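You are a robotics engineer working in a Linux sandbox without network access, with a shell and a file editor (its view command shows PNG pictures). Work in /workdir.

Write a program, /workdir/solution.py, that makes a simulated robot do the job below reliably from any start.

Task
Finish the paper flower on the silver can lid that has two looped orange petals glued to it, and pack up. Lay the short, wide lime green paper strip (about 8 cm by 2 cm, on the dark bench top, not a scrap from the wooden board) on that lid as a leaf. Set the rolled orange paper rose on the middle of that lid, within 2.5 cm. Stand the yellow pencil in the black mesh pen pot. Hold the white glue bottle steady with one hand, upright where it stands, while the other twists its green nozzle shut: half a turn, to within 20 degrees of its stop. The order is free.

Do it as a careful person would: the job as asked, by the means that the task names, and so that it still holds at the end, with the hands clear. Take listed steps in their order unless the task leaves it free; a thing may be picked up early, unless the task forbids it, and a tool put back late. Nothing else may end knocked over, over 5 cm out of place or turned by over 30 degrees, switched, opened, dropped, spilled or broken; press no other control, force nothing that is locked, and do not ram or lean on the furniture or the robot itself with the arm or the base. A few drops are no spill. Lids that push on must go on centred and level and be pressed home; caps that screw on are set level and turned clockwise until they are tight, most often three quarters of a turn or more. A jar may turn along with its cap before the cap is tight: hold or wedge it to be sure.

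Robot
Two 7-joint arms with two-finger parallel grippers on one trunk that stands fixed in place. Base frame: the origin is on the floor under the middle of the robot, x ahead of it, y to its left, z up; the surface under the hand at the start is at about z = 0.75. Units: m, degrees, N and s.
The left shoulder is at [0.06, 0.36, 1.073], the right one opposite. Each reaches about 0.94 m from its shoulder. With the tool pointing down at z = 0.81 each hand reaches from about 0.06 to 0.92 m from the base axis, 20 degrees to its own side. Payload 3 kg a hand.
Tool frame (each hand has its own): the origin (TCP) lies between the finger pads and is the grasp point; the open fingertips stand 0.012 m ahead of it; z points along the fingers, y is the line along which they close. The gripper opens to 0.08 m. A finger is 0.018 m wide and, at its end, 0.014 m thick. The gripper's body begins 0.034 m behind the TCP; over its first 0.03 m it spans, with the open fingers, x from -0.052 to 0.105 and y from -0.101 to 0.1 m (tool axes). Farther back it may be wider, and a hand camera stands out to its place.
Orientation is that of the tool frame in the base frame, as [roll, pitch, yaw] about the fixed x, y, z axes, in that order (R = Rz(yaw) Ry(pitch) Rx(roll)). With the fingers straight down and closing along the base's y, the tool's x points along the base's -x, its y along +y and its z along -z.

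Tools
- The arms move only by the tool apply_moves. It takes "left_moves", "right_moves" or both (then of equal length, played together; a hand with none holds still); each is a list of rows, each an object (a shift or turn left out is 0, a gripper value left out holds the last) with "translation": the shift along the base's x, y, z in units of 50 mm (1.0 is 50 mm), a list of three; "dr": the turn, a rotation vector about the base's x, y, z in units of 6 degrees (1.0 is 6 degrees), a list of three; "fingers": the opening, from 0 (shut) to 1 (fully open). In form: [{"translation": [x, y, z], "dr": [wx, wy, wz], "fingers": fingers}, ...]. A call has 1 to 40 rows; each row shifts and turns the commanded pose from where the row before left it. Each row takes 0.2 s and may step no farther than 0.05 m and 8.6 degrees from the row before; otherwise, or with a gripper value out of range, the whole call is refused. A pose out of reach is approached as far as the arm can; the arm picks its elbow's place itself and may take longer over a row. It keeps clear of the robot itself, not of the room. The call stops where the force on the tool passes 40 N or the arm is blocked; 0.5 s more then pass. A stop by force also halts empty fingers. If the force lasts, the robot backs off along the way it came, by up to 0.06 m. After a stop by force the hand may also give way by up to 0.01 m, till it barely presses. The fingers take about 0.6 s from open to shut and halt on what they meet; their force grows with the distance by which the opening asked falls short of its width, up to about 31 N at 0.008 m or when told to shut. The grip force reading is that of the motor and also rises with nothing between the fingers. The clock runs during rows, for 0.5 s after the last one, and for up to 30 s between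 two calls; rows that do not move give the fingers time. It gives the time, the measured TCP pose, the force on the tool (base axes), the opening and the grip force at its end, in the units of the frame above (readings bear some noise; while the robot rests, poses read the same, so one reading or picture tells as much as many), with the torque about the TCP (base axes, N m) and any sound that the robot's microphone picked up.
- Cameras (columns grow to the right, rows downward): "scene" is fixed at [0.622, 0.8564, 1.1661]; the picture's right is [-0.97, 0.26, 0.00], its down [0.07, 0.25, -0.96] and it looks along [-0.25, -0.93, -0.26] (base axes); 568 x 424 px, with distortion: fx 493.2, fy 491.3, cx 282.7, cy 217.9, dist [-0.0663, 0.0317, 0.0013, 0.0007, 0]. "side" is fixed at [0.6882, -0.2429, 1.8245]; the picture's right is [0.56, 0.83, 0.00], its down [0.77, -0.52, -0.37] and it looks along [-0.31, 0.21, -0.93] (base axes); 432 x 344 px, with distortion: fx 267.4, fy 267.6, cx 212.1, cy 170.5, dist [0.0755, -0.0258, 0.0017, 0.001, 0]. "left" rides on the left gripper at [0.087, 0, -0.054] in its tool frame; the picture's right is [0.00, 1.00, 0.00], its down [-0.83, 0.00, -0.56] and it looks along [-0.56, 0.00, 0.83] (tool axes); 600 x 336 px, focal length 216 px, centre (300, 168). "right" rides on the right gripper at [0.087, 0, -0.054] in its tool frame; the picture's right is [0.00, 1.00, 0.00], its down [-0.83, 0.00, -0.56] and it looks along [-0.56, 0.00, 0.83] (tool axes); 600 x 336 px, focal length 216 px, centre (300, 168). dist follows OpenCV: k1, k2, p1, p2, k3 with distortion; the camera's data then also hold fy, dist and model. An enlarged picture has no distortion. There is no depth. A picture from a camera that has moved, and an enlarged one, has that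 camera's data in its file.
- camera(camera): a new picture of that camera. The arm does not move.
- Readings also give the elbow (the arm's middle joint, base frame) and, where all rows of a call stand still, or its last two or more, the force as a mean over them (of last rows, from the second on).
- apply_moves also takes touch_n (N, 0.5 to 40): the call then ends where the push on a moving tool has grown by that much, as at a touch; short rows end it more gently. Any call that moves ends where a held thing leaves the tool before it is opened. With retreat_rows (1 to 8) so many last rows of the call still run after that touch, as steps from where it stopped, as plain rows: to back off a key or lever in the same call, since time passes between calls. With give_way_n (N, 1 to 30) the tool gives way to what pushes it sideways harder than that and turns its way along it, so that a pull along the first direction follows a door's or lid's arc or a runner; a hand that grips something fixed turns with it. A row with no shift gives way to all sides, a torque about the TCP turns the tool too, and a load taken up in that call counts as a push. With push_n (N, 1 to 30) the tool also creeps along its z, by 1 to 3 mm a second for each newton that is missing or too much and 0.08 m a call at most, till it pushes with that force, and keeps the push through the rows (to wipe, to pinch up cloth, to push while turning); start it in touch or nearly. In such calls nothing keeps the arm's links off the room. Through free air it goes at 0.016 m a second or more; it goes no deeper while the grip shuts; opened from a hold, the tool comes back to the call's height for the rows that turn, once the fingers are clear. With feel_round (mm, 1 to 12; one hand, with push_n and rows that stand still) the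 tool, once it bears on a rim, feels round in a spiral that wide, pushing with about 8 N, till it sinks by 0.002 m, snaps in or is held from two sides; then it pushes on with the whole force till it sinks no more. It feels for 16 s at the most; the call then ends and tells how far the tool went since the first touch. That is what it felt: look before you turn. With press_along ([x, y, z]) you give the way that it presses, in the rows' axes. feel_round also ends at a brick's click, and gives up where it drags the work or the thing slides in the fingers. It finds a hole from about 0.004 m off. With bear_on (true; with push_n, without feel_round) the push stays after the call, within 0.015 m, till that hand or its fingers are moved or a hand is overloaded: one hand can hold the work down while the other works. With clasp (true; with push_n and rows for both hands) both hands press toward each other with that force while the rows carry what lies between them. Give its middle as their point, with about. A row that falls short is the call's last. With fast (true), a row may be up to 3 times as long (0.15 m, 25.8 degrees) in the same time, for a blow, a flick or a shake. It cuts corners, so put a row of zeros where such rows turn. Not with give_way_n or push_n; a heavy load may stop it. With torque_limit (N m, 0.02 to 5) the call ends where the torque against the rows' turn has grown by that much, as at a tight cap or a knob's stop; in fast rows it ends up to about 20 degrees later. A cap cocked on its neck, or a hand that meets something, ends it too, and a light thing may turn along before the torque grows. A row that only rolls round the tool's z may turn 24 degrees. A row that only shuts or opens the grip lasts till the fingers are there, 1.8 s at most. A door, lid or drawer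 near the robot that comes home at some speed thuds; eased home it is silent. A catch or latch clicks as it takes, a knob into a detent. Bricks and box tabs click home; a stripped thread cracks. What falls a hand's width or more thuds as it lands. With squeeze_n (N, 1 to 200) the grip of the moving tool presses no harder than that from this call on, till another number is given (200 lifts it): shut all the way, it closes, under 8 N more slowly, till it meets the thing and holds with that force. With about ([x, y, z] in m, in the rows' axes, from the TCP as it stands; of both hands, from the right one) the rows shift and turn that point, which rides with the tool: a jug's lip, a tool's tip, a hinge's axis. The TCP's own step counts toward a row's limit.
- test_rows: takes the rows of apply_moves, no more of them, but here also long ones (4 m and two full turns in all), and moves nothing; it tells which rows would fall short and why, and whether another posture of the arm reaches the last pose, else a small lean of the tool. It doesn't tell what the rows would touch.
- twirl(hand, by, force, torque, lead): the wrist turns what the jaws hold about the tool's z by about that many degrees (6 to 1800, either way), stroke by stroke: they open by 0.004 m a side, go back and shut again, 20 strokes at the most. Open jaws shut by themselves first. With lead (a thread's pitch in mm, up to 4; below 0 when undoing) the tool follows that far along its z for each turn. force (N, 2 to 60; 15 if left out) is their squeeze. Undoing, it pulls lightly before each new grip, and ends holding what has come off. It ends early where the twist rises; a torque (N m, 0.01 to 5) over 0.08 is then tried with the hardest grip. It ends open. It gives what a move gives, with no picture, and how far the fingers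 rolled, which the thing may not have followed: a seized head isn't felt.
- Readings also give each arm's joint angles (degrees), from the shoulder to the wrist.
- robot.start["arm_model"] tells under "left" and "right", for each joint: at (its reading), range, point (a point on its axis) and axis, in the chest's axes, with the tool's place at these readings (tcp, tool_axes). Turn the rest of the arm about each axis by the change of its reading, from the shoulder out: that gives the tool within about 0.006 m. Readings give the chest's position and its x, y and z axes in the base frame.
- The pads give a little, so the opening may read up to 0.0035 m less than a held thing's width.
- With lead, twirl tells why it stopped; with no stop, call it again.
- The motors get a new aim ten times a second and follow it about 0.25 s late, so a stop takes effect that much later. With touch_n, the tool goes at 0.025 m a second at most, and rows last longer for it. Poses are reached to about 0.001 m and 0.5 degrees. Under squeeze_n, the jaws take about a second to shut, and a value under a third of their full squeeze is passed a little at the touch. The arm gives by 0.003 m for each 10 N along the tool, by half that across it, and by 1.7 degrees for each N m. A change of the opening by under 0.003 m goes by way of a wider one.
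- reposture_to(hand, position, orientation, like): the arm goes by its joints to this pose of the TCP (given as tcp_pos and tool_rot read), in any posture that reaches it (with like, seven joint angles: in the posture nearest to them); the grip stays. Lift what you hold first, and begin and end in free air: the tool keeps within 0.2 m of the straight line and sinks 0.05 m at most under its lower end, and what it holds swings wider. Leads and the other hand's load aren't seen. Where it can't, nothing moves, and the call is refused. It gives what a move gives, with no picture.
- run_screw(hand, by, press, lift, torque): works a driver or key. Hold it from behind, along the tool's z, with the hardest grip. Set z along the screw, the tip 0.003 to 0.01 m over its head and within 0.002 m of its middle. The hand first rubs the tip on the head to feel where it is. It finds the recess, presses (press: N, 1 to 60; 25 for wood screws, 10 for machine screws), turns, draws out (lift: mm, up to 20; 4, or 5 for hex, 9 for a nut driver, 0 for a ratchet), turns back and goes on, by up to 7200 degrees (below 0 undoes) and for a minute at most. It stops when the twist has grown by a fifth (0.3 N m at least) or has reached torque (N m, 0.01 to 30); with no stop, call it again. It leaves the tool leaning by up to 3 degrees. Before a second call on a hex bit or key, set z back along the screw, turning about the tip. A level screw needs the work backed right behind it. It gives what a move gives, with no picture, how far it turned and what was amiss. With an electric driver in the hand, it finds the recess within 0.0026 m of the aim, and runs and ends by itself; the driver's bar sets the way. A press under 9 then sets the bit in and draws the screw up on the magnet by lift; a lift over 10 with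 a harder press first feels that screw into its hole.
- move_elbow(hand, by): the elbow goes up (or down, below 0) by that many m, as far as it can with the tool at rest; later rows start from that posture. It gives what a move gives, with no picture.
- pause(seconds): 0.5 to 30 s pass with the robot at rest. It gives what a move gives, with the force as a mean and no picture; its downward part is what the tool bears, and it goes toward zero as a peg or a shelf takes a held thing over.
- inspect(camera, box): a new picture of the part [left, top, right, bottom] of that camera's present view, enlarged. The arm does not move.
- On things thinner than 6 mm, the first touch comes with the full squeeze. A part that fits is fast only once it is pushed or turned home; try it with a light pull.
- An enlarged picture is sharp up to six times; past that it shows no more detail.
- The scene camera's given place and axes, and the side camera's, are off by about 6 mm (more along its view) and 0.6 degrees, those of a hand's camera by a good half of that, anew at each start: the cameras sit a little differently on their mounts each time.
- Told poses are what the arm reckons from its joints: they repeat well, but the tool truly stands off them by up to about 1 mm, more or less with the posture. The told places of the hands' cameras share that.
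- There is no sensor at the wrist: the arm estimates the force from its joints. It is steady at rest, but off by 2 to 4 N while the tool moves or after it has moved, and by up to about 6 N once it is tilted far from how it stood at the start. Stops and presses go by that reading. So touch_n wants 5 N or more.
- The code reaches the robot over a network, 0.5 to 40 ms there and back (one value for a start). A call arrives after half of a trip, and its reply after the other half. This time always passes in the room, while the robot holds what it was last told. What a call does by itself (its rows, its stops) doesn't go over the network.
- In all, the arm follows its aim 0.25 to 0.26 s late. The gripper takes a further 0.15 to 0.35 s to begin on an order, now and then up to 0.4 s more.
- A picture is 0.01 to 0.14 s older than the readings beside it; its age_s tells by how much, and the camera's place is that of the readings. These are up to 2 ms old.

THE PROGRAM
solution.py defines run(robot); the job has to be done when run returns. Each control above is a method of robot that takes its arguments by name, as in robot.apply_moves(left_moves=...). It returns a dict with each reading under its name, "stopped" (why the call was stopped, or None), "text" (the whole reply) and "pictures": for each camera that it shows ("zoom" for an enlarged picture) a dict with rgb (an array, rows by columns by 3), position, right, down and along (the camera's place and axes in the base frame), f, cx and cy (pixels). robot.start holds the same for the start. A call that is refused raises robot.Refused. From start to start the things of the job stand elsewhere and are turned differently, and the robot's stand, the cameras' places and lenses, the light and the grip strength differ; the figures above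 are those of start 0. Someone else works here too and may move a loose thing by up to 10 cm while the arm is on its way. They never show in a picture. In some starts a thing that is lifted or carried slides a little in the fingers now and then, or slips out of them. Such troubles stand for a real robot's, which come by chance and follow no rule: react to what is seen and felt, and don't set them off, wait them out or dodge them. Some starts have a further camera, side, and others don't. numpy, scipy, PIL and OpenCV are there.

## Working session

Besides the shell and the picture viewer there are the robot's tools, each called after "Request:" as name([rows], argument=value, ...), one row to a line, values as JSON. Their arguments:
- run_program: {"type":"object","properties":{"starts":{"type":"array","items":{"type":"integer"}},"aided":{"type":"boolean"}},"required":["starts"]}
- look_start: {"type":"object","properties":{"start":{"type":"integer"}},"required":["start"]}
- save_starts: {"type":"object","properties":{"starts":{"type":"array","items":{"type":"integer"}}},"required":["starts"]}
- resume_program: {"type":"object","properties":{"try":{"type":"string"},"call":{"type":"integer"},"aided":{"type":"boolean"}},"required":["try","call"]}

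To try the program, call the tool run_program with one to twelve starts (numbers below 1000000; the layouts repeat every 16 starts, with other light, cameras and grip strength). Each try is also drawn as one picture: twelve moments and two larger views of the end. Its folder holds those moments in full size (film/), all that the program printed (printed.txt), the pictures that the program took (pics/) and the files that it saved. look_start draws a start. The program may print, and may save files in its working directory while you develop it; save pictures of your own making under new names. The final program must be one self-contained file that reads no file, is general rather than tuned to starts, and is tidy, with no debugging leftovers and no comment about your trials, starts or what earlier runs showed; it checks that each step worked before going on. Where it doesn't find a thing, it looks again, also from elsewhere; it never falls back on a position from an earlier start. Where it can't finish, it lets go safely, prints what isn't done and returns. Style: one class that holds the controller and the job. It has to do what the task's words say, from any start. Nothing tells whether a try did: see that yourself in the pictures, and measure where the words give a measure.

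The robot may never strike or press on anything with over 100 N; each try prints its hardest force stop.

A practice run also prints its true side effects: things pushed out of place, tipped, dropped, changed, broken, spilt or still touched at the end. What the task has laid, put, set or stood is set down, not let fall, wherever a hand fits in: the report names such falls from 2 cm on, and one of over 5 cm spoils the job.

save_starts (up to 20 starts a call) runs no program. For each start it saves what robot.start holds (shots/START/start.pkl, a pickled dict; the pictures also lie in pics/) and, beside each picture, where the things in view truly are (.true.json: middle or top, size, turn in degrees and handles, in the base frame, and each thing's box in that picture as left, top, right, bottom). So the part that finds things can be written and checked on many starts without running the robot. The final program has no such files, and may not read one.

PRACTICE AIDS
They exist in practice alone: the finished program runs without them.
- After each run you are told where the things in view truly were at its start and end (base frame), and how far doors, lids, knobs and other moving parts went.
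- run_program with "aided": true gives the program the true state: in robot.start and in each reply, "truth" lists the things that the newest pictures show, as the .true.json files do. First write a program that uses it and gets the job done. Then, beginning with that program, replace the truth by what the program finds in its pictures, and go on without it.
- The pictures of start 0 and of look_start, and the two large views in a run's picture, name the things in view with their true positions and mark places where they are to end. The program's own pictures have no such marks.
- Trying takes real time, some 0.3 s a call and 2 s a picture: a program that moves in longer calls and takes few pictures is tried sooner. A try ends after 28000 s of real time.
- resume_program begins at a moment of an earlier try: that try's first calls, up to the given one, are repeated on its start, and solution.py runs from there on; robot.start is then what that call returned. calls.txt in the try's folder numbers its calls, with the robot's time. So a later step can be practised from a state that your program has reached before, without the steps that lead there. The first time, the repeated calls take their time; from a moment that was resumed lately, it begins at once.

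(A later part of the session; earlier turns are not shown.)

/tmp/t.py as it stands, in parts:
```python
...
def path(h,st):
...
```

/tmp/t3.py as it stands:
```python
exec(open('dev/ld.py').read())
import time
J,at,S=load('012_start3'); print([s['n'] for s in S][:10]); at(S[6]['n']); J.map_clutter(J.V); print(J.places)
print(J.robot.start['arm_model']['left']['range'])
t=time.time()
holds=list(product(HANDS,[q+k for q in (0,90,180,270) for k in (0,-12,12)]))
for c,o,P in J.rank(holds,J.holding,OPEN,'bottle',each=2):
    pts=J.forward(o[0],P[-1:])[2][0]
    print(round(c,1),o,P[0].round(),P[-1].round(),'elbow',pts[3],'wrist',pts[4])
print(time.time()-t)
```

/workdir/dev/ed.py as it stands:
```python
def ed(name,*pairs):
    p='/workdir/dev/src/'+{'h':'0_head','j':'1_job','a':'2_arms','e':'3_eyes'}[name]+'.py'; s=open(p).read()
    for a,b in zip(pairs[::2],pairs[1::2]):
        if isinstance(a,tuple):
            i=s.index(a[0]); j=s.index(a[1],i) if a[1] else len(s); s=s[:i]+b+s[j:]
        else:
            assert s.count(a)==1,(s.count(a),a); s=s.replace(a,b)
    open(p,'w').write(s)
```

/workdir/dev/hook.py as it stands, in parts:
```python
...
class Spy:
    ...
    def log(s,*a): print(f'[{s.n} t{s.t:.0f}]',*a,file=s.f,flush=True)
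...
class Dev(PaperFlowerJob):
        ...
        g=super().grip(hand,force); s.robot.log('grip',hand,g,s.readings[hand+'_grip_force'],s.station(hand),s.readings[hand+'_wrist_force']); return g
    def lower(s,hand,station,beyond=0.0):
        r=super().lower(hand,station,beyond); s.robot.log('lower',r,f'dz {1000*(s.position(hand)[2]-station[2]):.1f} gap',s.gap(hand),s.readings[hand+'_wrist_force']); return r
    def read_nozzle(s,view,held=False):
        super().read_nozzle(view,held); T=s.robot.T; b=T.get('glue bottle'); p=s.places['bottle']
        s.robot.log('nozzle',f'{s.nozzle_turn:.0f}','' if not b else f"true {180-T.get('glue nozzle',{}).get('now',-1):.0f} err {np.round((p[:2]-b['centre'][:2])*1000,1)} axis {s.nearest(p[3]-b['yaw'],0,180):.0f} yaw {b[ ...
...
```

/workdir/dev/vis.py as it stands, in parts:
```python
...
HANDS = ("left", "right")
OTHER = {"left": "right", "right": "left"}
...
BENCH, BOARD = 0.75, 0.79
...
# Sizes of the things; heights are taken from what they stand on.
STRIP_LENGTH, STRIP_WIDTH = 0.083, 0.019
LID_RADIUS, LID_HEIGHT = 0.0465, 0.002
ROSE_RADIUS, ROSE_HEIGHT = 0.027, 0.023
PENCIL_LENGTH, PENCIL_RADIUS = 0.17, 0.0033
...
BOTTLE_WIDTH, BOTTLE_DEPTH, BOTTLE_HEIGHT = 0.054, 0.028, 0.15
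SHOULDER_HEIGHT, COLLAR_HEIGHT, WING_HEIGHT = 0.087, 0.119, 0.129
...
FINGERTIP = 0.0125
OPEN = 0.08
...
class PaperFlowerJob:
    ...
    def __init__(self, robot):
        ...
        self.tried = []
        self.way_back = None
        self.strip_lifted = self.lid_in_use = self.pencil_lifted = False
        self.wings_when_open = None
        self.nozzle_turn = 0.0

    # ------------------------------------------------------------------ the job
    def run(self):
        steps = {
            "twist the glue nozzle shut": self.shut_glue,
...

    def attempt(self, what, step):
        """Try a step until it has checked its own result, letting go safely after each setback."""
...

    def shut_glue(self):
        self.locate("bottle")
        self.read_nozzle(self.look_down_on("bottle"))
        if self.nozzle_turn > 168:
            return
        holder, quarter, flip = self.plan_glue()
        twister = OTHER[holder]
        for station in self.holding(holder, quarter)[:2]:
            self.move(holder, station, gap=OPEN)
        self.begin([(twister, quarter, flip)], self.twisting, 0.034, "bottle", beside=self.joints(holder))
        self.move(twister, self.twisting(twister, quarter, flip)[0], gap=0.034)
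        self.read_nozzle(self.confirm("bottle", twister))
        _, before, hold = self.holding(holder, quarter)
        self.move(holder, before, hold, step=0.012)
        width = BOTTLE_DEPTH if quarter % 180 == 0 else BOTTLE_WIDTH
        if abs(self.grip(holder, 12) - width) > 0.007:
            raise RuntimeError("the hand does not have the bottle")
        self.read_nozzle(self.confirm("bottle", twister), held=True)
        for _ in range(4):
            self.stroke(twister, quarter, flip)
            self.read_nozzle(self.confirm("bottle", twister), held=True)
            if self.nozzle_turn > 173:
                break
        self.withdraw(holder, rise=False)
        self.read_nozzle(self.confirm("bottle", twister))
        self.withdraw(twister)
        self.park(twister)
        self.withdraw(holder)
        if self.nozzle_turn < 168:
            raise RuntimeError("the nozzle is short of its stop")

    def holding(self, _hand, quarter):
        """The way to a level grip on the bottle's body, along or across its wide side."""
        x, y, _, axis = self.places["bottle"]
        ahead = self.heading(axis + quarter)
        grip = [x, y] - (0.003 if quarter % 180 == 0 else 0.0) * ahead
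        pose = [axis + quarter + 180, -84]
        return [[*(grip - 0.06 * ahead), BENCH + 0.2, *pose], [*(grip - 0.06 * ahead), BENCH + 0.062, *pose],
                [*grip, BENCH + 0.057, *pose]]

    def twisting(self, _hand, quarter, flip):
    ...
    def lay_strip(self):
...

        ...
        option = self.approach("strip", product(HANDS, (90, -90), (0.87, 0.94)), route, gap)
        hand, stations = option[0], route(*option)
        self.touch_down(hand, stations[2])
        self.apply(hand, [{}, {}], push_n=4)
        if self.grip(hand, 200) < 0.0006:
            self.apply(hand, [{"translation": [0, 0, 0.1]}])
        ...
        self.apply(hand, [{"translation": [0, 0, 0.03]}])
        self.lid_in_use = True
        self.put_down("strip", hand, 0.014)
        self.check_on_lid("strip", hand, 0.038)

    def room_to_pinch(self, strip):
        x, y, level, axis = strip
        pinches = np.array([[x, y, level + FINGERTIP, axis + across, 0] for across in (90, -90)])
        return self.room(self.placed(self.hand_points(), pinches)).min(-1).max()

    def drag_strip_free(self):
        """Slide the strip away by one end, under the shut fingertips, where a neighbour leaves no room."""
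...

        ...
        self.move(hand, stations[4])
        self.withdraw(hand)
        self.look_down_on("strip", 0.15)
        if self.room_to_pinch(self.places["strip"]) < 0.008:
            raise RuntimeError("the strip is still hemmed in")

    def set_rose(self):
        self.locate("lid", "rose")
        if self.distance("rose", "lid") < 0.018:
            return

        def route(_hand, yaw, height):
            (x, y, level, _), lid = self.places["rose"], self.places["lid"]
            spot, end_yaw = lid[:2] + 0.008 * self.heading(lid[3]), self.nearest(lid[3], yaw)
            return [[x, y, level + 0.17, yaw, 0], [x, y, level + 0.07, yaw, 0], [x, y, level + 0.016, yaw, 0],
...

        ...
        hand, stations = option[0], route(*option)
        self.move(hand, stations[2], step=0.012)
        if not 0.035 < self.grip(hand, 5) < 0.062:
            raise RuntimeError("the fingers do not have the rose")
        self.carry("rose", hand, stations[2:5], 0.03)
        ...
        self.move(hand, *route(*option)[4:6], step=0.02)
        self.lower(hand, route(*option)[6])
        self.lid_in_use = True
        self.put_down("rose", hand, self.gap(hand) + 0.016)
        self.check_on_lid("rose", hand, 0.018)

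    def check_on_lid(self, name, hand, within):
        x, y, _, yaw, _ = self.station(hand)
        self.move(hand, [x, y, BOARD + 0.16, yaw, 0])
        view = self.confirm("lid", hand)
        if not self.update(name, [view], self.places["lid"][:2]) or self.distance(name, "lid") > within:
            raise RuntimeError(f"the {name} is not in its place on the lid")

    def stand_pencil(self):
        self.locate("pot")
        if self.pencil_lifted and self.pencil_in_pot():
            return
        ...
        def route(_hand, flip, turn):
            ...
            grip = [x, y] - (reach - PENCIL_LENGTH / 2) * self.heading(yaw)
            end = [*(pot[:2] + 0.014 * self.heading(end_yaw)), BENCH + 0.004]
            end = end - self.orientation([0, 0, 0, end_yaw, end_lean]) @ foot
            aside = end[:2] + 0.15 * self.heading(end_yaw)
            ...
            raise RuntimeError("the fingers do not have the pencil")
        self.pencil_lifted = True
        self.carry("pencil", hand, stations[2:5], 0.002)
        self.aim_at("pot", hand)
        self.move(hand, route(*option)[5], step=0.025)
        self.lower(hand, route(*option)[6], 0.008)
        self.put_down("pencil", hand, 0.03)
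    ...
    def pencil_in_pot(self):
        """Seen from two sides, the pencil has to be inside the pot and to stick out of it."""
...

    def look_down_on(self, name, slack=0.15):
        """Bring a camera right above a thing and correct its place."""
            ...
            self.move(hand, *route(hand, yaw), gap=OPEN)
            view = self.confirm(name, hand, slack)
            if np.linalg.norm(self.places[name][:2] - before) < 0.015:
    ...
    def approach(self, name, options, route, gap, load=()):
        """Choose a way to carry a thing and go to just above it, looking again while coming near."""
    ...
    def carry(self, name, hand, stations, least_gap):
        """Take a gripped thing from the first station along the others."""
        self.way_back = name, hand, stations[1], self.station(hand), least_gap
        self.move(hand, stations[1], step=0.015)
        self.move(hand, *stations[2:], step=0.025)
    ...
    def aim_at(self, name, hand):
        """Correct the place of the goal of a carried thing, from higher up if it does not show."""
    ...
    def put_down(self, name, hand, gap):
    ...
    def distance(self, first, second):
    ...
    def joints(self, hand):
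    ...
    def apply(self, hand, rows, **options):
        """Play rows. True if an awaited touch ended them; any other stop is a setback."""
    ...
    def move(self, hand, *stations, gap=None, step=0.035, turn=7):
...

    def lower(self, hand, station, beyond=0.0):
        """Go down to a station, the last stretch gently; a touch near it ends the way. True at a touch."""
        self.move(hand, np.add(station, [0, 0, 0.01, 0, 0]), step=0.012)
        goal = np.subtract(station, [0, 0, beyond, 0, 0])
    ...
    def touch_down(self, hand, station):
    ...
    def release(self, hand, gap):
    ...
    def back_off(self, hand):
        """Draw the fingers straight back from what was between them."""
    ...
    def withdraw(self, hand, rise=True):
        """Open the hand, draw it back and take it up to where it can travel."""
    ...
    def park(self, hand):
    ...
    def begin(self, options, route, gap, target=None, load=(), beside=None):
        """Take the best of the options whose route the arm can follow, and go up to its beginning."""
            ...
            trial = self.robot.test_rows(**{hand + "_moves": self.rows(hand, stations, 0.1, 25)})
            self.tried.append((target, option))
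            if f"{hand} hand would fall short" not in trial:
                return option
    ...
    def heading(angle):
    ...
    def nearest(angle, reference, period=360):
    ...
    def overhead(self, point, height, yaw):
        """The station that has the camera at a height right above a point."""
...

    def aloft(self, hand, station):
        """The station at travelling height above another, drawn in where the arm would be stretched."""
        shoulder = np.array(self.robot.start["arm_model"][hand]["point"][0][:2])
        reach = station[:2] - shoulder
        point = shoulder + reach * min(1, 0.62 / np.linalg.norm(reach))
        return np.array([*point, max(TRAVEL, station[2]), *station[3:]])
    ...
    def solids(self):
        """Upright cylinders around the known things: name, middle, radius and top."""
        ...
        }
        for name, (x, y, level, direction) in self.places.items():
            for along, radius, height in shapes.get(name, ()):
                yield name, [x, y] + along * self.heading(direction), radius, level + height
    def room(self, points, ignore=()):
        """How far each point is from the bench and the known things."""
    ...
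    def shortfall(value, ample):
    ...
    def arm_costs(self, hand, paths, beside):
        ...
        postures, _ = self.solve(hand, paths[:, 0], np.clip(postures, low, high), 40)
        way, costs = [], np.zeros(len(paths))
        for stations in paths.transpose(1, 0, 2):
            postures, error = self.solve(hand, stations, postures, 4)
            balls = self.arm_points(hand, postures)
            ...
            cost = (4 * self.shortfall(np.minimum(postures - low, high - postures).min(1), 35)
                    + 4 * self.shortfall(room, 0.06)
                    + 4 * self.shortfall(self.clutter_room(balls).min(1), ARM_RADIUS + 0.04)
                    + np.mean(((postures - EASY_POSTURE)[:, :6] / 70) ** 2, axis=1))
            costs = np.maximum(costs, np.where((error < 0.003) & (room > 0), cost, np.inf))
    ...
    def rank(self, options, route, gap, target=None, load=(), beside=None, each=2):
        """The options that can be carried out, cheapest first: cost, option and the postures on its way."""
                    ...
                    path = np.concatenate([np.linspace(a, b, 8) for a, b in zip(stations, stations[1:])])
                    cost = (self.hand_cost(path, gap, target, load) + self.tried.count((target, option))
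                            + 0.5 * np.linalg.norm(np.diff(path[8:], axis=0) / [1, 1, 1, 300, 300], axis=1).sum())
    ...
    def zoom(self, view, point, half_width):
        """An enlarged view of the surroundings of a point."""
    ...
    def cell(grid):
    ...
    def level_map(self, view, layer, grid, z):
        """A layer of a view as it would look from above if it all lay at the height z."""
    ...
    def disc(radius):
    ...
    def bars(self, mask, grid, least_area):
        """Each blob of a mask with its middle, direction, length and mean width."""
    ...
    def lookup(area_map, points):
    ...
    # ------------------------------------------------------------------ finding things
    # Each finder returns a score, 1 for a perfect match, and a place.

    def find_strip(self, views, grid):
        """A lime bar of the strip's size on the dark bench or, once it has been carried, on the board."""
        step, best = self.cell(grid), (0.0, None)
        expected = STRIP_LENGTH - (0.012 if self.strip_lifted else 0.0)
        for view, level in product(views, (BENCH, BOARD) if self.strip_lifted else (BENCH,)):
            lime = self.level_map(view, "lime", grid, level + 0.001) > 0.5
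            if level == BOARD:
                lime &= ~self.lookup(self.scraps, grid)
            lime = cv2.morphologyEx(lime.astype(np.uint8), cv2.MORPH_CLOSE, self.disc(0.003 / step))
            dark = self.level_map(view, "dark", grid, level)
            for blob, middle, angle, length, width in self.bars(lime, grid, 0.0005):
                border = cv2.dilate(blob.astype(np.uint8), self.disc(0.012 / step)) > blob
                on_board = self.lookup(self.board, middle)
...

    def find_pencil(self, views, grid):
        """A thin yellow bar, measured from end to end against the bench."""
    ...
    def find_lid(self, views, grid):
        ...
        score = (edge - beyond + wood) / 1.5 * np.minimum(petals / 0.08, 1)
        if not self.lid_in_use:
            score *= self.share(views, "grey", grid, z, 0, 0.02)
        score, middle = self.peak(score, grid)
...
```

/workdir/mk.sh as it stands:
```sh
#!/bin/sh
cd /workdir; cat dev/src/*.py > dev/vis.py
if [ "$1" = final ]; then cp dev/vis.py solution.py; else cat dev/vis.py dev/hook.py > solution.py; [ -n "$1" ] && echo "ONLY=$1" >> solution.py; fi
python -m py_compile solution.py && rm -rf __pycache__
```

```bash
cd /workdir && cat > /tmp/e1.py <<'E'
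import sys; sys.path.insert(0,'dev')
from ed import ed
ed('h',
'STRIP_LENGTH, STRIP_WIDTH = 0.083, 0.019\n','STRIP_LENGTH, STRIP_WIDTH = 0.083, 0.019\nPINCH_OFFSET = 0.021\n',
'        self.strip_lifted = self.lid_in_use = self.pencil_lifted = False\n','        self.lifted = set()\n        self.placed_things = set()\n'.replace('placed_things','set_down'))
ed('j',
('        steps = {','    def attempt'),'''        leaf = "lay the strip on the lid", self.lay_strip
        steps = [
            ("twist the glue nozzle shut", self.shut_glue),
            ("stand the pencil in the pot", self.stand_pencil),
            leaf,
            ("set the rose on the lid", self.set_rose),
            leaf,  # once more, to see that the rose has left the strip in place
            ("take the hands away", lambda: [self.park(hand) for hand in HANDS]),
        ]
        done = {what: self.attempt(what, step) for what, step in steps}
        undone = [what for what in done if not done[what]]
        print("Not done: " + "; ".join(undone) if undone else "All done.")

''',
('    def shut_glue','    def room_to_pinch'),'''    def shut_glue(self):
        self.locate("bottle")
        self.read_nozzle(self.look_down_on("bottle"))
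        if self.nozzle_turn > 168:
            return
        holder, angle, flip = self.plan_glue()
        twister = OTHER[holder]
        for station in self.holding(holder, angle)[:2]:
            self.move(holder, station, gap=OPEN)
        self.begin([(twister, angle, flip)], self.twisting, 0.034, "bottle", beside=self.joints(holder))
        self.move(twister, self.twisting(twister, angle, flip)[0], gap=0.034)
        self.read_nozzle(self.confirm("bottle", twister))
        self.move(holder, *self.holding(holder, angle)[1:], step=0.012)
        width = BOTTLE_DEPTH if abs(self.nearest(angle, 0, 180)) < 45 else BOTTLE_WIDTH
        if abs(self.grip(holder, 12) - width) > 0.007:
            raise RuntimeError("the hand does not have the bottle")
        unturned = self.find_wings(twister) + self.nozzle_turn
        for _ in range(4):
            self.stroke(twister, angle, flip)
            self.nozzle_turn = self.nearest(unturned - self.find_wings(twister), self.nozzle_turn + 50, 180)
            if self.nozzle_turn > 173:
                break
        self.step_off_strip(holder)
        self.withdraw(holder, rise=False)
        self.move(twister, self.twisting(twister, angle, flip)[0])
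        self.read_nozzle(self.confirm("bottle", twister))
        self.park(twister)
        self.withdraw(holder)
        if self.nozzle_turn < 168:
            raise RuntimeError("the nozzle is short of its stop")

    def holding(self, _hand, angle):
        """The way to a level grip on the bottle's body, at an angle to its wide side."""
        x, y, _, axis = self.places["bottle"]
        ahead = self.heading(axis + angle)
        grip = [x, y] - 0.003 * abs(np.cos(np.radians(angle))) * ahead
        pose = [axis + angle + 180, -84]
        return [[*(grip - 0.06 * ahead), BENCH + 0.2, *pose], [*(grip - 0.06 * ahead), BENCH + 0.062, *pose],
                [*grip, BENCH + 0.057, *pose]]

    def twisting(self, _hand, angle, flip):
        """A look at the nozzle and one clockwise stroke on it that clears the holding hand's camera."""
        x, y, _, axis = self.places["bottle"]
        yaw, half = axis + angle + 180 + flip, min(47, (188 - self.nozzle_turn) / 2)
        above, grip = BENCH + 0.205, BENCH + WING_HEIGHT + 0.006
        return [self.overhead([x, y], BENCH + 0.31, yaw), [x, y, above, yaw + half, 0],
                [x, y, grip, yaw + half, 0], [x, y, grip, yaw - half, 0], [x, y, above, yaw - half, 0]]

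    def plan_glue(self):
        """Choose the holding hand and its side together with the twisting hand's stroke, and bring it in."""
        plans = []
        holds = [(hand, side + skew) for hand, side, skew in product(HANDS, range(0, 360, 90), (0, -12, 12))]
        for cost, (holder, angle), postures in self.rank(holds, self.holding, OPEN, "bottle", each=1):
            twists = [(OTHER[holder], angle, flip) for flip in (0, 180)]
            cost += abs(self.nearest(angle, 0, 90)) / 8
            for more, (_, _, flip), _ in self.rank(twists, self.twisting, 0.034, "bottle", beside=postures[-1], each=1):
                plans.append((cost + more + flip / 90, holder, angle, flip))
        if not plans:
            raise RuntimeError("there is no room for both hands at the bottle")
        _, holder, angle, flip = min(plans)
        self.begin([(holder, angle)], self.holding, OPEN, "bottle")
        return holder, angle, flip

    def stroke(self, hand, angle, flip):
        look, above, first, last, away = self.twisting(hand, angle, flip)
        self.move(hand, above, gap=0.034)
        self.move(hand, first, step=0.015)
        if not 0.011 < self.grip(hand, 10) < 0.023:
            raise RuntimeError("the fingers do not have the nozzle")
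        self.move(hand, last, turn=5)
        self.release(hand, 0.034)
        self.move(hand, away, look)

    def read_nozzle(self, view):
        """Note the free bottle's exact place and how far its nozzle has turned on it."""
        middle, axis, wings = self.measure_bottle(view)
        axis = self.nearest(axis, self.places["bottle"][3], 180)
        self.places["bottle"] = np.array([*middle, BENCH, axis])
        if self.wings_when_open is None:
            self.wings_when_open = axis - wings
        self.nozzle_turn = self.nearest(axis - wings - self.wings_when_open, self.nozzle_turn + 50, 180)

    def find_wings(self, hand):
        """Note the held bottle's exact place, and tell the direction of its nozzle's wings."""
        middle, _, wings = self.measure_bottle(self.confirm("bottle", hand))
        self.places["bottle"][:2] = middle
        return wings

    def step_off_strip(self, hand):
        """If the held bottle stands on the strip, set it down right beside it."""
        if "strip" not in self.places:
            return
        strip = self.places["strip"]
        axes = self.heading(strip[3] + np.array([0, 90]))
        feet = np.array([middle - strip[:2] for name, middle, *_ in self.solids() if name == "bottle"]) @ axes.T
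        clear = np.array([STRIP_LENGTH, STRIP_WIDTH]) / 2 + BOTTLE_DEPTH / 2
        if (np.abs(feet) < clear).all(1).any():
            side = np.copysign(1, feet[:, 1].sum())
            shift = side * (clear[1] + 0.005 - min(side * feet[:, 1])) * axes[1]
            way = self.station(hand) + [[0, 0, 0.004, 0, 0], [*shift, 0.004, 0, 0], [*shift, 0, 0, 0]]
            self.move(hand, *way, step=0.002)
            self.places["bottle"][:2] += shift

    def lay_strip(self):
        """Pinch a pleat into one end of the strip, and lay the flat end where the rose will rest on it."""
        self.locate("lid")
        if "strip" in self.set_down and self.leaf_shows(self.look_down_on("lid")):
            return
        self.locate("strip")
        offsets, gap = (PINCH_OFFSET, -PINCH_OFFSET), 0.02
        if "strip" in self.lifted:
            offsets, gap = (self.find_pleat(self.look_down_on("strip")),), 0.014
        elif self.room_to_pinch(self.places["strip"]) < 0.008:
            self.drag_strip_free()
        # With the rose on the lid already, the strip goes crosswise beside it.
        back, aside, swing = (0.04, 0.016, -90) if "rose" in self.set_down else (0.035, 0.011, 0)

        def route(_hand, offset, across, height):
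            (x, y, level, axis), lid = self.places["strip"], self.places["lid"]
            pinch = [x, y] + offset * self.heading(axis)
            spot = lid[:2] - back * self.heading(lid[3]) + aside * self.heading(lid[3] + 90)
            yaw = axis + across + 180 * (offset > 0)
            end_yaw = self.nearest(lid[3] + swing + across, yaw)
            return [[*pinch, level + 0.18, yaw, 0], [*pinch, level + 0.055, yaw, 0], [*pinch, level + FINGERTIP, yaw, 0],
                    [*pinch, height, yaw, 0], [*lid[:2], max(height, 0.91), end_yaw, 0],
                    [*spot, BOARD + 0.06, end_yaw, 0], [*spot, BOARD + LID_HEIGHT + FINGERTIP, end_yaw, 0]]

        option = self.approach("strip", product(HANDS, offsets, (90, -90), (0.87, 0.94)), route, gap)
        hand, stations = option[0], route(*option)
        self.touch_down(hand, stations[2])
        self.apply(hand, [{}, {}], push_n=4)
        if self.grip(hand, 200) < 0.0006:
            self.apply(hand, [{"translation": [0, 0, 0.1]}])
            raise RuntimeError("the pinch missed the strip")
        self.carry("strip", hand, stations[2:5], 0.0005)
        self.aim_at("lid", hand)
        self.move(hand, *route(*option)[4:6], step=0.02)
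        self.touch_down(hand, route(*option)[6])
        self.apply(hand, [{"translation": [0, 0, 0.03]}])
        self.put_down("strip", hand, 0.01)
        if not self.leaf_shows(self.look_at_lid(hand)):
            raise RuntimeError("the strip does not lie on the lid")

''',
('        x, y, level, axis = strip\n','        return self.room(self.placed'),'''        x, y, level, axis = strip
        pinches = np.array([[*([x, y] + offset * self.heading(axis)), level + FINGERTIP, axis + across, 0]
                            for offset, across in product((PINCH_OFFSET, -PINCH_OFFSET), (90, -90))])
''',
'''        self.withdraw(hand)
        self.look_down_on("strip", 0.15)
''','''        self.withdraw(hand)
        self.places["strip"][:2] += np.subtract(stations[3], stations[2])[:2]
        self.look_down_on("strip")
''',
'        if self.distance("rose", "lid") < 0.018:\n','        if "rose" in self.set_down and self.distance("rose", "lid") < 0.018:\n',
'lid[:2] + 0.008 * self.heading(lid[3])','lid[:2] + 0.002 * self.heading(lid[3])',
'''        self.move(hand, stations[2], step=0.012)
        if not 0.035 < self.grip(hand, 5) < 0.062:
''','''        if self.lower(hand, stations[2], gently=0.025) or not 0.035 < self.grip(hand, 5) < 0.062:
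''',
('        self.lid_in_use = True\n        self.put_down("rose"','    def stand_pencil'),'''        self.put_down("rose", hand, self.gap(hand) + 0.016)
        view = self.look_at_lid(hand)
        if not self.update("rose", [view], self.places["lid"][:2]) or self.distance("rose", "lid") > 0.018:
            raise RuntimeError("the rose is not on the middle of the lid")

    def look_at_lid(self, hand):
        x, y, _, yaw, _ = self.station(hand)
        self.move(hand, [x, y, BOARD + 0.18, yaw, 0])
        return self.confirm("lid", hand)

''',
'if self.pencil_lifted and self.pencil_in_pot()','if "pencil" in self.lifted and self.pencil_in_pot()',
'        self.pencil_lifted = True\n','',
'BENCH + 0.004]\n','BENCH + 0.009]\n',
'self.lower(hand, route(*option)[6], 0.008)','self.lower(hand, route(*option)[6])',
'def look_down_on(self, name, slack=0.15):','def look_down_on(self, name):',
'view = self.confirm(name, hand, slack)','view = self.confirm(name, hand, slack=0.15)',
'''        self.way_back = name, hand, stations[1], self.station(hand), least_gap
''','''        self.lifted.add(name)
        self.way_back = name, hand, stations[1], self.station(hand), least_gap
''',
'''        self.way_back = None
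        self.places.pop(name, None)
        self.back_off(hand)
''','''        self.way_back = None
        self.set_down.add(name)
        self.places.pop(name, None)
        self.back_off(hand)
''')
ed('a',
'def lower(self, hand, station, beyond=0.0):','def lower(self, hand, station, beyond=0.0, gently=0.01):',
'np.add(station, [0, 0, 0.01, 0, 0])','np.add(station, [0, 0, gently, 0, 0])',
'''            hand, stations = option[0], route(*option)
            if beside is None:
''','''            hand, stations = option[0], route(*option)
            self.tried.append((target, option))
            if beside is None:
''',
'''            self.tried.append((target, option))
            if f"{hand}''','''            if f"{hand}''',
'''        for name, (x, y, level, direction) in self.places.items():
''','''        if "pencil" in self.set_down and "pencil" not in self.places:
            shapes["pot"].append((0, 0.062, 0.15))
        for name, (x, y, level, direction) in self.places.items():
''',
'''        way, costs = [], np.zeros(len(paths))
''','''        way, costs = [], np.zeros(len(paths))
        other_shoulder = self.shoulder(OTHER[hand])
''',
'''                    + 4 * self.shortfall(room, 0.06)
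''','''                    + 4 * self.shortfall(room, 0.06)
                    + 100 * self.shortfall(np.linalg.norm(balls[..., :2] - other_shoulder, axis=-1).min(1), 0.36)
''',
'''    def aloft(self, hand, station):
''','''    def shoulder(self, hand):
        return np.array(self.robot.start["arm_model"][hand]["point"][0][:2])

    def aloft(self, hand, station):
''',
'''        shoulder = np.array(self.robot.start["arm_model"][hand]["point"][0][:2])
        reach = station[:2] - shoulder
        point = shoulder + reach''','''        reach = station[:2] - self.shoulder(hand)
        point = self.shoulder(hand) + reach''',
'+ self.tried.count((target, option))','+ 1.5 * self.tried.count((target, option))')
ed('e',
'''        expected = STRIP_LENGTH - (0.012 if self.strip_lifted else 0.0)
        for view, level in product(views, (BENCH, BOARD) if self.strip_lifted else (BENCH,)):
            lime = self.level_map(view, "lime", grid, level + 0.001) > 0.5
            if level == BOARD:
                lime &= ~self.lookup(self.scraps, grid)
            lime = cv2.morphologyEx(lime.astype(np.uint8), cv2.MORPH_CLOSE, self.disc(0.003 / step))
            dark = self.level_map(view, "dark", grid, level)
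            for blob, middle, angle, length, width in self.bars(lime, grid, 0.0005):
''','''        expected, levels = (STRIP_LENGTH - 0.012, (BENCH, BOARD)) if "strip" in self.lifted else (STRIP_LENGTH, (BENCH,))
        for view, level in product(views, levels):
            dark = self.level_map(view, "dark", grid, level)
            for blob, middle, angle, length, width in self.bars(self.lime_paper(view, grid, level), grid, 0.0005):
''',
'''    def find_strip(self''','''    def lime_paper(self, view, grid, level):
        """A level map of the lime paper, without the scraps of the board."""
        lime = self.level_map(view, "lime", grid, level + 0.001) > 0.5
        if level == BOARD:
            lime &= ~self.lookup(self.scraps, grid)
        return cv2.morphologyEx(lime.astype(np.uint8), cv2.MORPH_CLOSE, self.disc(0.004 / self.cell(grid)))

    def find_strip(self''',
'''    def find_pencil(self''','''    def find_pleat(self, view):
        """How far from the strip's middle, along it, the pleat of an earlier pinch stands."""
        x, y, level, axis = self.places["strip"]
        run = np.arange(-0.028, 0.028, 0.0005)
        lines = [x, y] + run[:, None, None] * self.heading(axis) + np.outer([-0.004, 0, 0.004], self.heading(axis + 90))
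        light = self.level_map(self.zoom(view, np.array([x, y, level]), 0.05), "light", lines, level + 0.003)
        return run[np.argmax(ndimage.gaussian_filter1d(np.abs(np.gradient(light.mean(1))), 4))]

    def leaf_shows(self, view):
        """True if lime paper lies on the lid without hanging far over its edge."""
        middle = self.places["lid"][:2]
        grid = self.grid(middle - 0.1, middle + 0.1, 0.001)
        radius = np.linalg.norm(grid - middle, axis=-1)
        return any(radius[blob].min() < 0.036 and radius[blob].max() < 0.064
                   for blob, *_ in self.bars(self.lime_paper(view, grid, BOARD), grid, 0.0001))

    def find_pencil(self''',
'        if not self.lid_in_use:\n','        if not self.lifted & {"strip", "rose"}:\n',
'    # Each finder returns a score, 1 for a perfect match, and a place.\n','    # The finder of each thing returns a score, 1 for a perfect match, and a place.\n')
s=open('dev/hook.py').read()
s=s.replace("def lower(s,hand,station,beyond=0.0):\n        r=super().lower(hand,station,beyond)","def lower(s,hand,station,beyond=0.0,gently=0.01):\n        r=super().lower(hand,station,beyond,gently)")
s=s.replace("def read_nozzle(s,view,held=False):\n        super().read_nozzle(view,held)","def leaf_shows(s,view):\n        r=super().leaf_shows(view); s.robot.log('leaf',r); return r\n    def stroke(s,*a):\n        s.robot.log('stroke from',round(s.nozzle_turn)); super().stroke(*a)\n    def find_pleat(s,view):\n        r=super().find_pleat(view); s.robot.log('pleat',r); return r\n    def read_nozzle(s,view):\n        super().read_nozzle(view)")
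open('dev/hook.py','w').write(s)
E
python /tmp/e1.py && ./mk.sh && grep -n "strip_lifted\|lid_in_use\|pencil_lifted\|quarter" dev/vis.py; python /tmp/t3.py | tail -8
```

```text
5.7 ('right', 78) [ 81. -39.  29. 171. -66.  81. -48.] [ 69.  33.  22. 155. -96.  96.   4.] elbow [ 0.114 -0.13   1.298] wrist [ 0.036 -0.084  0.916]
10.1 ('left', 78) [ 57.   0.  46. 136. -73.  98. -41.] [ 62.  44.  31. 128. -93. 105. -12.] elbow [0.149 0.1   1.249] wrist [ 0.035 -0.072  0.914]
10.2 ('left', 78) [ 10. -41.  86. 140. -48.  66. -56.] [-27. -66. 125. 132. -39.  45. -34.] elbow [-0.184  0.161  1.159] wrist [ 0.031 -0.042  0.901]
15.2 ('left', 90) [ 39.  20.  68. 124. -75. 120. -37.] [ 52.  54.  42. 119. -90. 118. -12.] elbow [0.197 0.096 1.207] wrist [ 0.039 -0.113  0.914]
15.3 ('left', 90) [ -5. -37.  98. 129. -44.  80. -56.] [-33. -64. 128. 125. -30.  58. -39.] elbow [-0.161  0.138  1.165] wrist [ 0.027 -0.078  0.897]
21.5 ('left', 102) [-14. -50. 101. 118. -29.  85. -65.] [-34. -71. 126. 117. -15.  67. -49.] elbow [-0.164  0.129  1.131] wrist [ 0.026 -0.113  0.886]
22.3 ('left', 102) [-12. -66.  94. 119. -16.  80. -76.] [-27. -81. 120. 118.  -1.  66. -59.] elbow [-0.193  0.153  1.079] wrist [ 0.02  -0.105  0.874]
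0.25701475143432617
```

Request:
run_program(starts=[35,36,32,2,6,7], aided=true)

```text
start 35: the program ran to its end; ended at 213 s after 144 calls; force stops 1, the hardest at 40 N; side effects: none; picture: runs/014_start35/film.png
truly, at the start (base frame, m): paper strip middle [0.43, -0.2, 0.75], its own corners [[0.389, -0.189, 0.75], [0.388, -0.209, 0.75], [0.471, -0.211, 0.75], [0.472, -0.192, 0.75]], 100% lying open; can lid with two petals middle [0.709, -0.119, 0.791], turned -90.0 degrees; paper rose middle [0.652, 0.076, 0.801], turned -97.0 degrees; pencil middle [0.46, -0.064, 0.753], turned 117.0 degrees; pen pot middle [0.255, 0.073, 0.799], turned -28.0 degrees; glue bottle middle [0.234, -0.074, 0.808], turned -73.0 degrees; glue nozzle middle [0.234, -0.074, 0.879], turned to 180.0 degrees (shut 0.0, open 180.0); glue gun switch middle [0.621, 0.445, 0.907], slid to 0.0 (shut 0.0, open 0.012); hot glue stick middle [0.581, 0.438, 0.884], slid to 0.0 (shut 0.0, open 0.044); tassel stand middle [0.722, 0.167, 0.838], turned -90.0 degrees; paper scrap middle [0.674, 0.2, 0.79], its own corners [[0.664, 0.206, 0.79], [0.669, 0.194, 0.79], [0.679, 0.186, 0.79], [0.683, 0.212, 0.79]], 100% lying open; paper scrap middle [0.692, 0.175, 0.79], its own corners [[0.684, 0.211, 0.79], [0.673, 0.141, 0.79], [0.698, 0.133, 0.79], [0.714, 0.217, 0.79]], 100% lying open; glue bottle collar middle [0.234, -0.074, 0.861], turned -73.0 degrees; glue gun middle [0.671, 0.454, 0.838], turned 10.0 degrees; glue gun trigger middle [0.666, 0.453, 0.849], slid to -0.0 (shut 0.0, open 0.01); paper scrap middle [0.768, 0.206, 0.79], its own corners [[0.763, 0.226, 0.79], [0.76, 0.191, 0.79], [0.773, 0.18, 0.79], [0.778, 0.228, 0.79]], 100% lying open
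truly, at the end (base frame, m): paper strip middle [0.69, -0.114, 0.793], its own corners [[0.729, -0.111, 0.792], [0.723, -0.093, 0.792], [0.657, -0.116, 0.792], [0.663, -0.134, 0.792]], 94% lying open; can lid with two petals middle [0.71, -0.119, 0.791], turned -90.0 degrees; paper rose middle [0.713, -0.118, 0.803], turned -98.0 degrees; pencil middle [0.246, 0.083, 0.823], turned 123.0 degrees; pen pot middle [0.255, 0.073, 0.799], turned -28.0 degrees; glue bottle middle [0.233, -0.074, 0.808], turned -64.0 degrees; glue nozzle middle [0.233, -0.074, 0.879], turned to 0.0 degrees (shut 0.0, open 180.0); water bowl middle [0.34, 0.61, 0.778], turned -90.0 degrees; hot glue stick middle [0.581, 0.438, 0.884], slid to 0.0 (shut 0.0, open 0.044); glue gun switch middle [0.621, 0.445, 0.907], slid to 0.0 (shut 0.0, open 0.012)
truly, parts that move: glue nozzle turns from 0 (shut) to 180 (open) degrees: 180 at the start, 0 to 180 on the way, 0 at the end; glue gun switch slides from 0 (shut) to 12 (open) mm: 0 at the start, 0 to 0 on the way, 0 at the end; hot glue stick slides from 0 (shut) to 44 (open) mm: 0 at the start, 0 to 0 on the way, 0 at the end; glue gun trigger slides from 0 (shut) to 10 (open) mm: -0 at the start, -0 to -0 on the way, -0 at the end
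Could not yet stand the pencil in the pot: stopped in row 7 (left hand): the force on the tool passed its limit at 40 N (the readings are from after the stop); the commanded pose is now the measured one
All done.

start 36: the program ran to its end; ended at 239 s after 161 calls; force stops 0; side effects: none; picture: runs/014_start36/film.png
truly, at the start (base frame, m): paper strip middle [0.429, -0.2, 0.75], its own corners [[0.387, -0.194, 0.75], [0.389, -0.213, 0.75], [0.471, -0.207, 0.75], [0.47, -0.188, 0.75]], 100% lying open; can lid with two petals middle [0.71, -0.119, 0.791], turned -90.0 degrees; paper rose middle [0.685, 0.063, 0.801], turned 128.0 degrees; pencil middle [0.294, -0.046, 0.753], turned -160.0 degrees; pen pot middle [0.459, 0.274, 0.799], turned -68.0 degrees; glue bottle middle [0.446, -0.226, 0.808], turned -118.0 degrees; glue nozzle middle [0.446, -0.226, 0.879], turned to 180.0 degrees (shut 0.0, open 180.0); glue bottle collar middle [0.446, -0.226, 0.861], turned -118.0 degrees; tassel stand middle [0.722, 0.167, 0.838], turned -90.0 degrees; paper scrap middle [0.692, 0.175, 0.79], its own corners [[0.684, 0.211, 0.79], [0.673, 0.141, 0.79], [0.698, 0.133, 0.79], [0.714, 0.217, 0.79]], 100% lying open; paper scrap middle [0.674, 0.2, 0.79], its own corners [[0.664, 0.207, 0.79], [0.669, 0.194, 0.79], [0.679, 0.186, 0.79], [0.683, 0.212, 0.79]], 100% lying open; glue gun switch middle [0.62, 0.445, 0.907], slid to 0.0 (shut 0.0, open 0.012); paper basket middle [0.822, 0.148, 0.832], turned -110.0 degrees; hot glue stick middle [0.581, 0.438, 0.884], slid to 0.0 (shut 0.0, open 0.044); paper scrap middle [0.768, 0.206, 0.79], its own corners [[0.762, 0.226, 0.79], [0.76, 0.191, 0.79], [0.773, 0.18, 0.79], [0.777, 0.228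, 0.79]], 100% lying open
truly, at the end (base frame, m): paper strip middle [0.687, -0.114, 0.793], its own corners [[0.726, -0.111, 0.792], [0.72, -0.093, 0.792], [0.655, -0.115, 0.791], [0.662, -0.134, 0.791]], 93% lying open; can lid with two petals middle [0.71, -0.119, 0.791], turned -90.0 degrees; paper rose middle [0.71, -0.119, 0.803], turned 123.0 degrees; pencil middle [0.453, 0.288, 0.824], turned -67.0 degrees; pen pot middle [0.459, 0.274, 0.799], turned -67.0 degrees; glue bottle middle [0.449, -0.234, 0.808], turned -119.0 degrees; glue nozzle middle [0.449, -0.234, 0.879], turned to 0.0 degrees (shut 0.0, open 180.0); water bowl middle [0.34, 0.61, 0.778], turned -90.0 degrees; hot glue stick middle [0.581, 0.438, 0.884], slid to 0.0 (shut 0.0, open 0.044); glue gun switch middle [0.62, 0.445, 0.907], slid to 0.0 (shut 0.0, open 0.012)
truly, parts that move: glue nozzle turns from 0 (shut) to 180 (open) degrees: 180 at the start, -0 to 180 on the way, 0 at the end; glue gun switch slides from 0 (shut) to 12 (open) mm: 0 at the start, 0 to 0 on the way, 0 at the end; hot glue stick slides from 0 (shut) to 44 (open) mm: 0 at the start, 0 to 0 on the way, 0 at the end; glue gun trigger slides from 0 (shut) to 10 (open) mm: -0 at the start, -0 to -0 on the way, -0 at the end
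Could not yet set the rose on the lid: the rose has moved
All done.

start 32: the program ran to its end; ended at 169 s after 108 calls; force stops 0; side effects: none; picture: runs/014_start32/film.png
truly, at the start (base frame, m): paper strip middle [0.48, -0.25, 0.75], its own corners [[0.439, -0.239, 0.75], [0.438, -0.258, 0.75], [0.521, -0.261, 0.75], [0.522, -0.242, 0.75]], 100% lying open; can lid with two petals middle [0.76, -0.169, 0.791], turned -90.0 degrees; paper rose middle [0.729, -0.002, 0.801], turned -21.0 degrees; pencil middle [0.371, -0.004, 0.753], turned -61.0 degrees; pen pot middle [0.463, 0.284, 0.799], turned 138.0 degrees; glue bottle middle [0.45, -0.311, 0.808], turned -116.0 degrees; glue nozzle middle [0.45, -0.311, 0.879], turned to 180.0 degrees (shut 0.0, open 180.0); glue bottle collar middle [0.45, -0.311, 0.861], turned -116.0 degrees
truly, at the end (base frame, m): paper strip middle [0.48, -0.25, 0.75], its own corners [[0.439, -0.239, 0.75], [0.438, -0.258, 0.75], [0.521, -0.261, 0.75], [0.522, -0.242, 0.75]], 100% lying open; can lid with two petals middle [0.76, -0.169, 0.791], turned -90.0 degrees; paper rose middle [0.762, -0.168, 0.803], turned -42.0 degrees; pencil middle [0.465, 0.298, 0.823], turned 86.0 degrees; pen pot middle [0.463, 0.284, 0.799], turned 138.0 degrees; glue bottle middle [0.45, -0.311, 0.808], turned -117.0 degrees; glue nozzle middle [0.45, -0.311, 0.879], turned to 0.0 degrees (shut 0.0, open 180.0); water bowl middle [0.39, 0.56, 0.778], turned -90.0 degrees; glue bottle collar middle [0.45, -0.311, 0.861], turned -117.0 degrees
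truly, parts that move: glue nozzle turns from 0 (shut) to 180 (open) degrees: 180 at the start, -0 to 180 on the way, 0 at the end; hot glue stick slides from 0 (shut) to 44 (open) mm: 0 at the start, 0 to 0 on the way, 0 at the end; glue gun switch slides from 0 (shut) to 12 (open) mm: 0 at the start, 0 to 0 on the way, 0 at the end; glue gun trigger slides from 0 (shut) to 10 (open) mm: -0 at the start, -0 to -0 on the way, -0 at the end
Could not yet lay the strip on the lid: no hand has a clear way there
Could not yet lay the strip on the lid: no hand has a clear way there
Could not yet lay the strip on the lid: no hand has a clear way there
Could not yet lay the strip on the lid: no hand has a clear way there
Could not yet lay the strip on the lid: no hand has a clear way there
Could not yet lay the strip on the lid: no hand has a clear way there
Could not yet lay the strip on the lid: no hand has a clear way there
Could not yet lay the strip on the lid: no hand has a clear way there
Could not yet lay the strip on the lid: no hand has a clear way there
Could not yet lay the strip on the lid: no hand has a clear way there
Could not yet lay the strip on the lid: no hand has a clear way there
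Could not yet lay the strip on the lid: no hand has a clear way there
Could not yet lay the strip on the lid: no hand has a clear way there
Could not yet lay the strip on the lid: no hand has a clear way there
Could not yet lay the strip on the lid: no hand has a clear way there
Could not yet lay the strip on the lid: no hand has a clear way there
Not done: lay the strip on the lid

start 2: the program ran to its end; ended at 299 s after 207 calls; force stops 1, the hardest at 40 N; side effects: none; picture: runs/014_start2/film.png
truly, at the start (base frame, m): paper strip middle [0.43, -0.2, 0.75], its own corners [[0.389, -0.189, 0.75], [0.388, -0.208, 0.75], [0.471, -0.211, 0.75], [0.472, -0.192, 0.75]], 100% lying open; can lid with two petals middle [0.71, -0.119, 0.791], turned -90.0 degrees; paper rose middle [0.68, 0.054, 0.801], turned 28.0 degrees; pencil middle [0.27, -0.063, 0.753], turned -51.0 degrees; pen pot middle [0.288, 0.283, 0.799], turned -166.0 degrees; glue bottle middle [0.564, 0.01, 0.808], turned -102.0 degrees; glue nozzle middle [0.564, 0.01, 0.879], turned to 180.0 degrees (shut 0.0, open 180.0); glue bottle collar middle [0.564, 0.01, 0.861], turned -102.0 degrees; paper sheet middle [0.62, -0.22, 0.751], its own corners [[0.59, -0.108, 0.75], [0.567, -0.329, 0.751], [0.654, -0.335, 0.751], [0.671, -0.108, 0.75]], 100% lying open; ruler middle [0.735, -0.204, 0.791], turned -121.0 degrees; paper strip middle [0.757, -0.229, 0.792], its own corners [[0.715, -0.221, 0.792], [0.715, -0.241, 0.792], [0.798, -0.238, 0.793], [0.798, -0.218, 0.792]], 100% lying open; paper petal middle [0.753, -0.116, 0.802], its own corners [[0.735, -0.11, 0.793], [0.738, -0.129, 0.792], [0.769, -0.123, 0.806], [0.766, -0.104, 0.806]], 99% lying open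; paper petal middle [0.744, -0.094, 0.801], its own corners [[0.725, -0.094, 0.792], [0.734, -0.111, 0.793], [0.762, -0.094, 0.804], [0.753, -0.078, 0.804]], 100% lying open; glue gun switch middle [0.62, 0.445, 0.907], slid to 0.0 (shut 0.0, open 0.012); hot glue stick middle [0.581, 0.438, 0.884], slid to 0.0 (shut 0.0, open 0.044); paper strip middle [0.78, -0.264, 0.792], its own corners [[0.802, -0.227, 0.79], [0.744, -0.287, 0.794], [0.758, -0.3, 0.794], [0.816, -0.241, 0.79]], 100% lying open
truly, at the end (base frame, m): paper strip middle [0.686, -0.115, 0.793], its own corners [[0.726, -0.109, 0.792], [0.718, -0.091, 0.792], [0.65, -0.119, 0.794], [0.657, -0.137, 0.794]], 100% lying open; can lid with two petals middle [0.71, -0.119, 0.791], turned -90.0 degrees; paper rose middle [0.711, -0.118, 0.803], turned -15.0 degrees; pencil middle [0.273, 0.279, 0.825], turned 13.0 degrees; pen pot middle [0.288, 0.283, 0.799], turned -166.0 degrees; glue bottle middle [0.563, 0.009, 0.808], turned -102.0 degrees; glue nozzle middle [0.563, 0.009, 0.879], turned to 0.0 degrees (shut 0.0, open 180.0); water bowl middle [0.34, 0.61, 0.778], turned -90.0 degrees; hot glue stick middle [0.581, 0.438, 0.884], slid to 0.0 (shut 0.0, open 0.044); glue gun switch middle [0.62, 0.445, 0.907], slid to 0.0 (shut 0.0, open 0.012)
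truly, parts that move: glue nozzle turns from 0 (shut) to 180 (open) degrees: 180 at the start, 0 to 180 on the way, 0 at the end; glue gun switch slides from 0 (shut) to 12 (open) mm: 0 at the start, 0 to 0 on the way, 0 at the end; hot glue stick slides from 0 (shut) to 44 (open) mm: 0 at the start, 0 to 0 on the way, 0 at the end
Could not yet twist the glue nozzle shut: no hand has a clear way there
Could not yet stand the pencil in the pot: stopped in row 8 (left hand): the force on the tool passed its limit at 40 N (the readings are from after the stop); the commanded pose is now the measured one
Could not yet lay the strip on the lid: the pinch missed the strip
All done.

start 6: the program ran to its end; ended at 252 s after 174 calls; force stops 0; side effects: none; picture: runs/014_start6/film.png
truly, at the start (base frame, m): paper strip middle [0.43, -0.25, 0.75], its own corners [[0.389, -0.239, 0.75], [0.388, -0.259, 0.75], [0.471, -0.261, 0.75], [0.472, -0.242, 0.75]], 100% lying open; can lid with two petals middle [0.709, -0.169, 0.791], turned -90.0 degrees; paper rose middle [0.649, -0.075, 0.801], turned -8.0 degrees; pencil middle [0.274, -0.07, 0.753], turned 134.0 degrees; pen pot middle [0.314, 0.097, 0.799], turned 135.0 degrees; glue bottle middle [0.497, 0.008, 0.808], turned -107.0 degrees; glue nozzle middle [0.497, 0.008, 0.879], turned to 180.0 degrees (shut 0.0, open 180.0); glue gun switch middle [0.621, 0.395, 0.907], slid to 0.0 (shut 0.0, open 0.012); hot glue stick middle [0.581, 0.388, 0.884], slid to 0.0 (shut 0.0, open 0.044); tassel stand middle [0.722, 0.117, 0.838], turned -90.0 degrees; glue bottle collar middle [0.497, 0.008, 0.861], turned -107.0 degrees; glue gun middle [0.671, 0.404, 0.838], turned 10.0 degrees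; glue gun trigger middle [0.666, 0.403, 0.849], slid to -0.0 (shut 0.0, open 0.01); paper scrap middle [0.674, 0.15, 0.79], its own corners [[0.664, 0.156, 0.79], [0.669, 0.144, 0.79], [0.679, 0.136, 0.79], [0.683, 0.162, 0.79]], 100% lying open; paper scrap middle [0.692, 0.125, 0.79], its own corners [[0.684, 0.161, 0.79], [0.673, 0.091, 0.79], [0.698, 0.083, 0.79], [0.714, 0.167, 0.79]], 100% lying open; paper scrap middle [0.768, 0.156, 0.79], its own corners [[0.763, 0.176, 0.79], [0.76, 0.141, 0.79], [0.773, 0.13, 0.79], [0.778, 0.178, 0.79]], 100% lying open
truly, at the end (base frame, m): paper strip middle [0.699, -0.179, 0.793], its own corners [[0.739, -0.178, 0.792], [0.733, -0.159, 0.792], [0.665, -0.179, 0.792], [0.671, -0.198, 0.792]], 98% lying open; can lid with two petals middle [0.71, -0.169, 0.791], turned -90.0 degrees; paper rose middle [0.711, -0.169, 0.803], turned -11.0 degrees; pencil middle [0.325, 0.108, 0.824], turned -135.0 degrees; pen pot middle [0.314, 0.097, 0.799], turned 135.0 degrees; glue bottle middle [0.497, 0.008, 0.808], turned -107.0 degrees; glue nozzle middle [0.497, 0.008, 0.879], turned to 0.0 degrees (shut 0.0, open 180.0)
truly, parts that move: glue nozzle turns from 0 (shut) to 180 (open) degrees: 180 at the start, -0 to 180 on the way, 0 at the end; glue gun switch slides from 0 (shut) to 12 (open) mm: 0 at the start, 0 to 0 on the way, 0 at the end; hot glue stick slides from 0 (shut) to 44 (open) mm: 0 at the start, 0 to 0 on the way, 0 at the end; glue gun trigger slides from 0 (shut) to 10 (open) mm: -0 at the start, -0 to -0 on the way, -0 at the end
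Could not yet stand the pencil in the pot: stopped in row 6 (left hand): the held thing left the tool; the commanded pose is now the measured one
All done.

start 7: the program ran to its end; ended at 206 s after 137 calls; force stops 0; side effects: none; picture: runs/014_start7/film.png
truly, at the start (base frame, m): paper strip middle [0.48, -0.25, 0.75], its own corners [[0.439, -0.239, 0.75], [0.438, -0.259, 0.75], [0.521, -0.261, 0.75], [0.522, -0.242, 0.75]], 100% lying open; can lid with two petals middle [0.759, -0.169, 0.791], turned -90.0 degrees; paper rose middle [0.749, -0.027, 0.801], turned 71.0 degrees; pencil middle [0.308, -0.189, 0.753], turned -120.0 degrees; pen pot middle [0.354, 0.195, 0.799], turned -133.0 degrees; glue bottle middle [0.613, 0.009, 0.808], turned 162.0 degrees; glue nozzle middle [0.613, 0.009, 0.879], turned to 180.0 degrees (shut 0.0, open 180.0); glue gun switch middle [0.671, 0.395, 0.907], slid to 0.0 (shut 0.0, open 0.012); hot glue stick middle [0.631, 0.388, 0.884], slid to 0.0 (shut 0.0, open 0.044); glue bottle collar middle [0.613, 0.009, 0.861], turned 162.0 degrees; glue gun middle [0.721, 0.403, 0.838], turned 10.0 degrees; glue gun trigger middle [0.716, 0.403, 0.849], slid to -0.0 (shut 0.0, open 0.01); paper scrap middle [0.724, 0.15, 0.79], its own corners [[0.714, 0.156, 0.79], [0.719, 0.144, 0.79], [0.729, 0.136, 0.79], [0.733, 0.162, 0.79]], 100% lying open; tassel stand middle [0.772, 0.117, 0.838], turned -90.0 degrees; paper scrap middle [0.742, 0.125, 0.79], its own corners [[0.734, 0.161, 0.79], [0.723, 0.091, 0.79], [0.748, 0.083, 0.79], [0.764, 0.166, 0.79]], 100% lying open
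truly, at the end (base frame, m): paper strip middle [0.747, -0.166, 0.793], its own corners [[0.786, -0.16, 0.792], [0.778, -0.142, 0.792], [0.714, -0.17, 0.792], [0.721, -0.188, 0.792]], 94% lying open; can lid with two petals middle [0.759, -0.169, 0.791], turned -90.0 degrees; paper rose middle [0.762, -0.17, 0.803], turned 69.0 degrees; pencil middle [0.348, 0.209, 0.825], turned -65.0 degrees; pen pot middle [0.354, 0.195, 0.799], turned -133.0 degrees; glue bottle middle [0.613, 0.009, 0.808], turned 162.0 degrees; glue nozzle middle [0.613, 0.009, 0.879], turned to 0.0 degrees (shut 0.0, open 180.0); water bowl middle [0.39, 0.56, 0.778], turned -90.0 degrees
truly, parts that move: glue nozzle turns from 0 (shut) to 180 (open) degrees: 180 at the start, -0 to 180 on the way, 0 at the end; glue gun switch slides from 0 (shut) to 12 (open) mm: 0 at the start, 0 to 0 on the way, 0 at the end; hot glue stick slides from 0 (shut) to 44 (open) mm: 0 at the start, 0 to 0 on the way, 0 at the end; glue gun trigger slides from 0 (shut) to 10 (open) mm: -0 at the start, -0 to -0 on the way, -0 at the end
All done.
```

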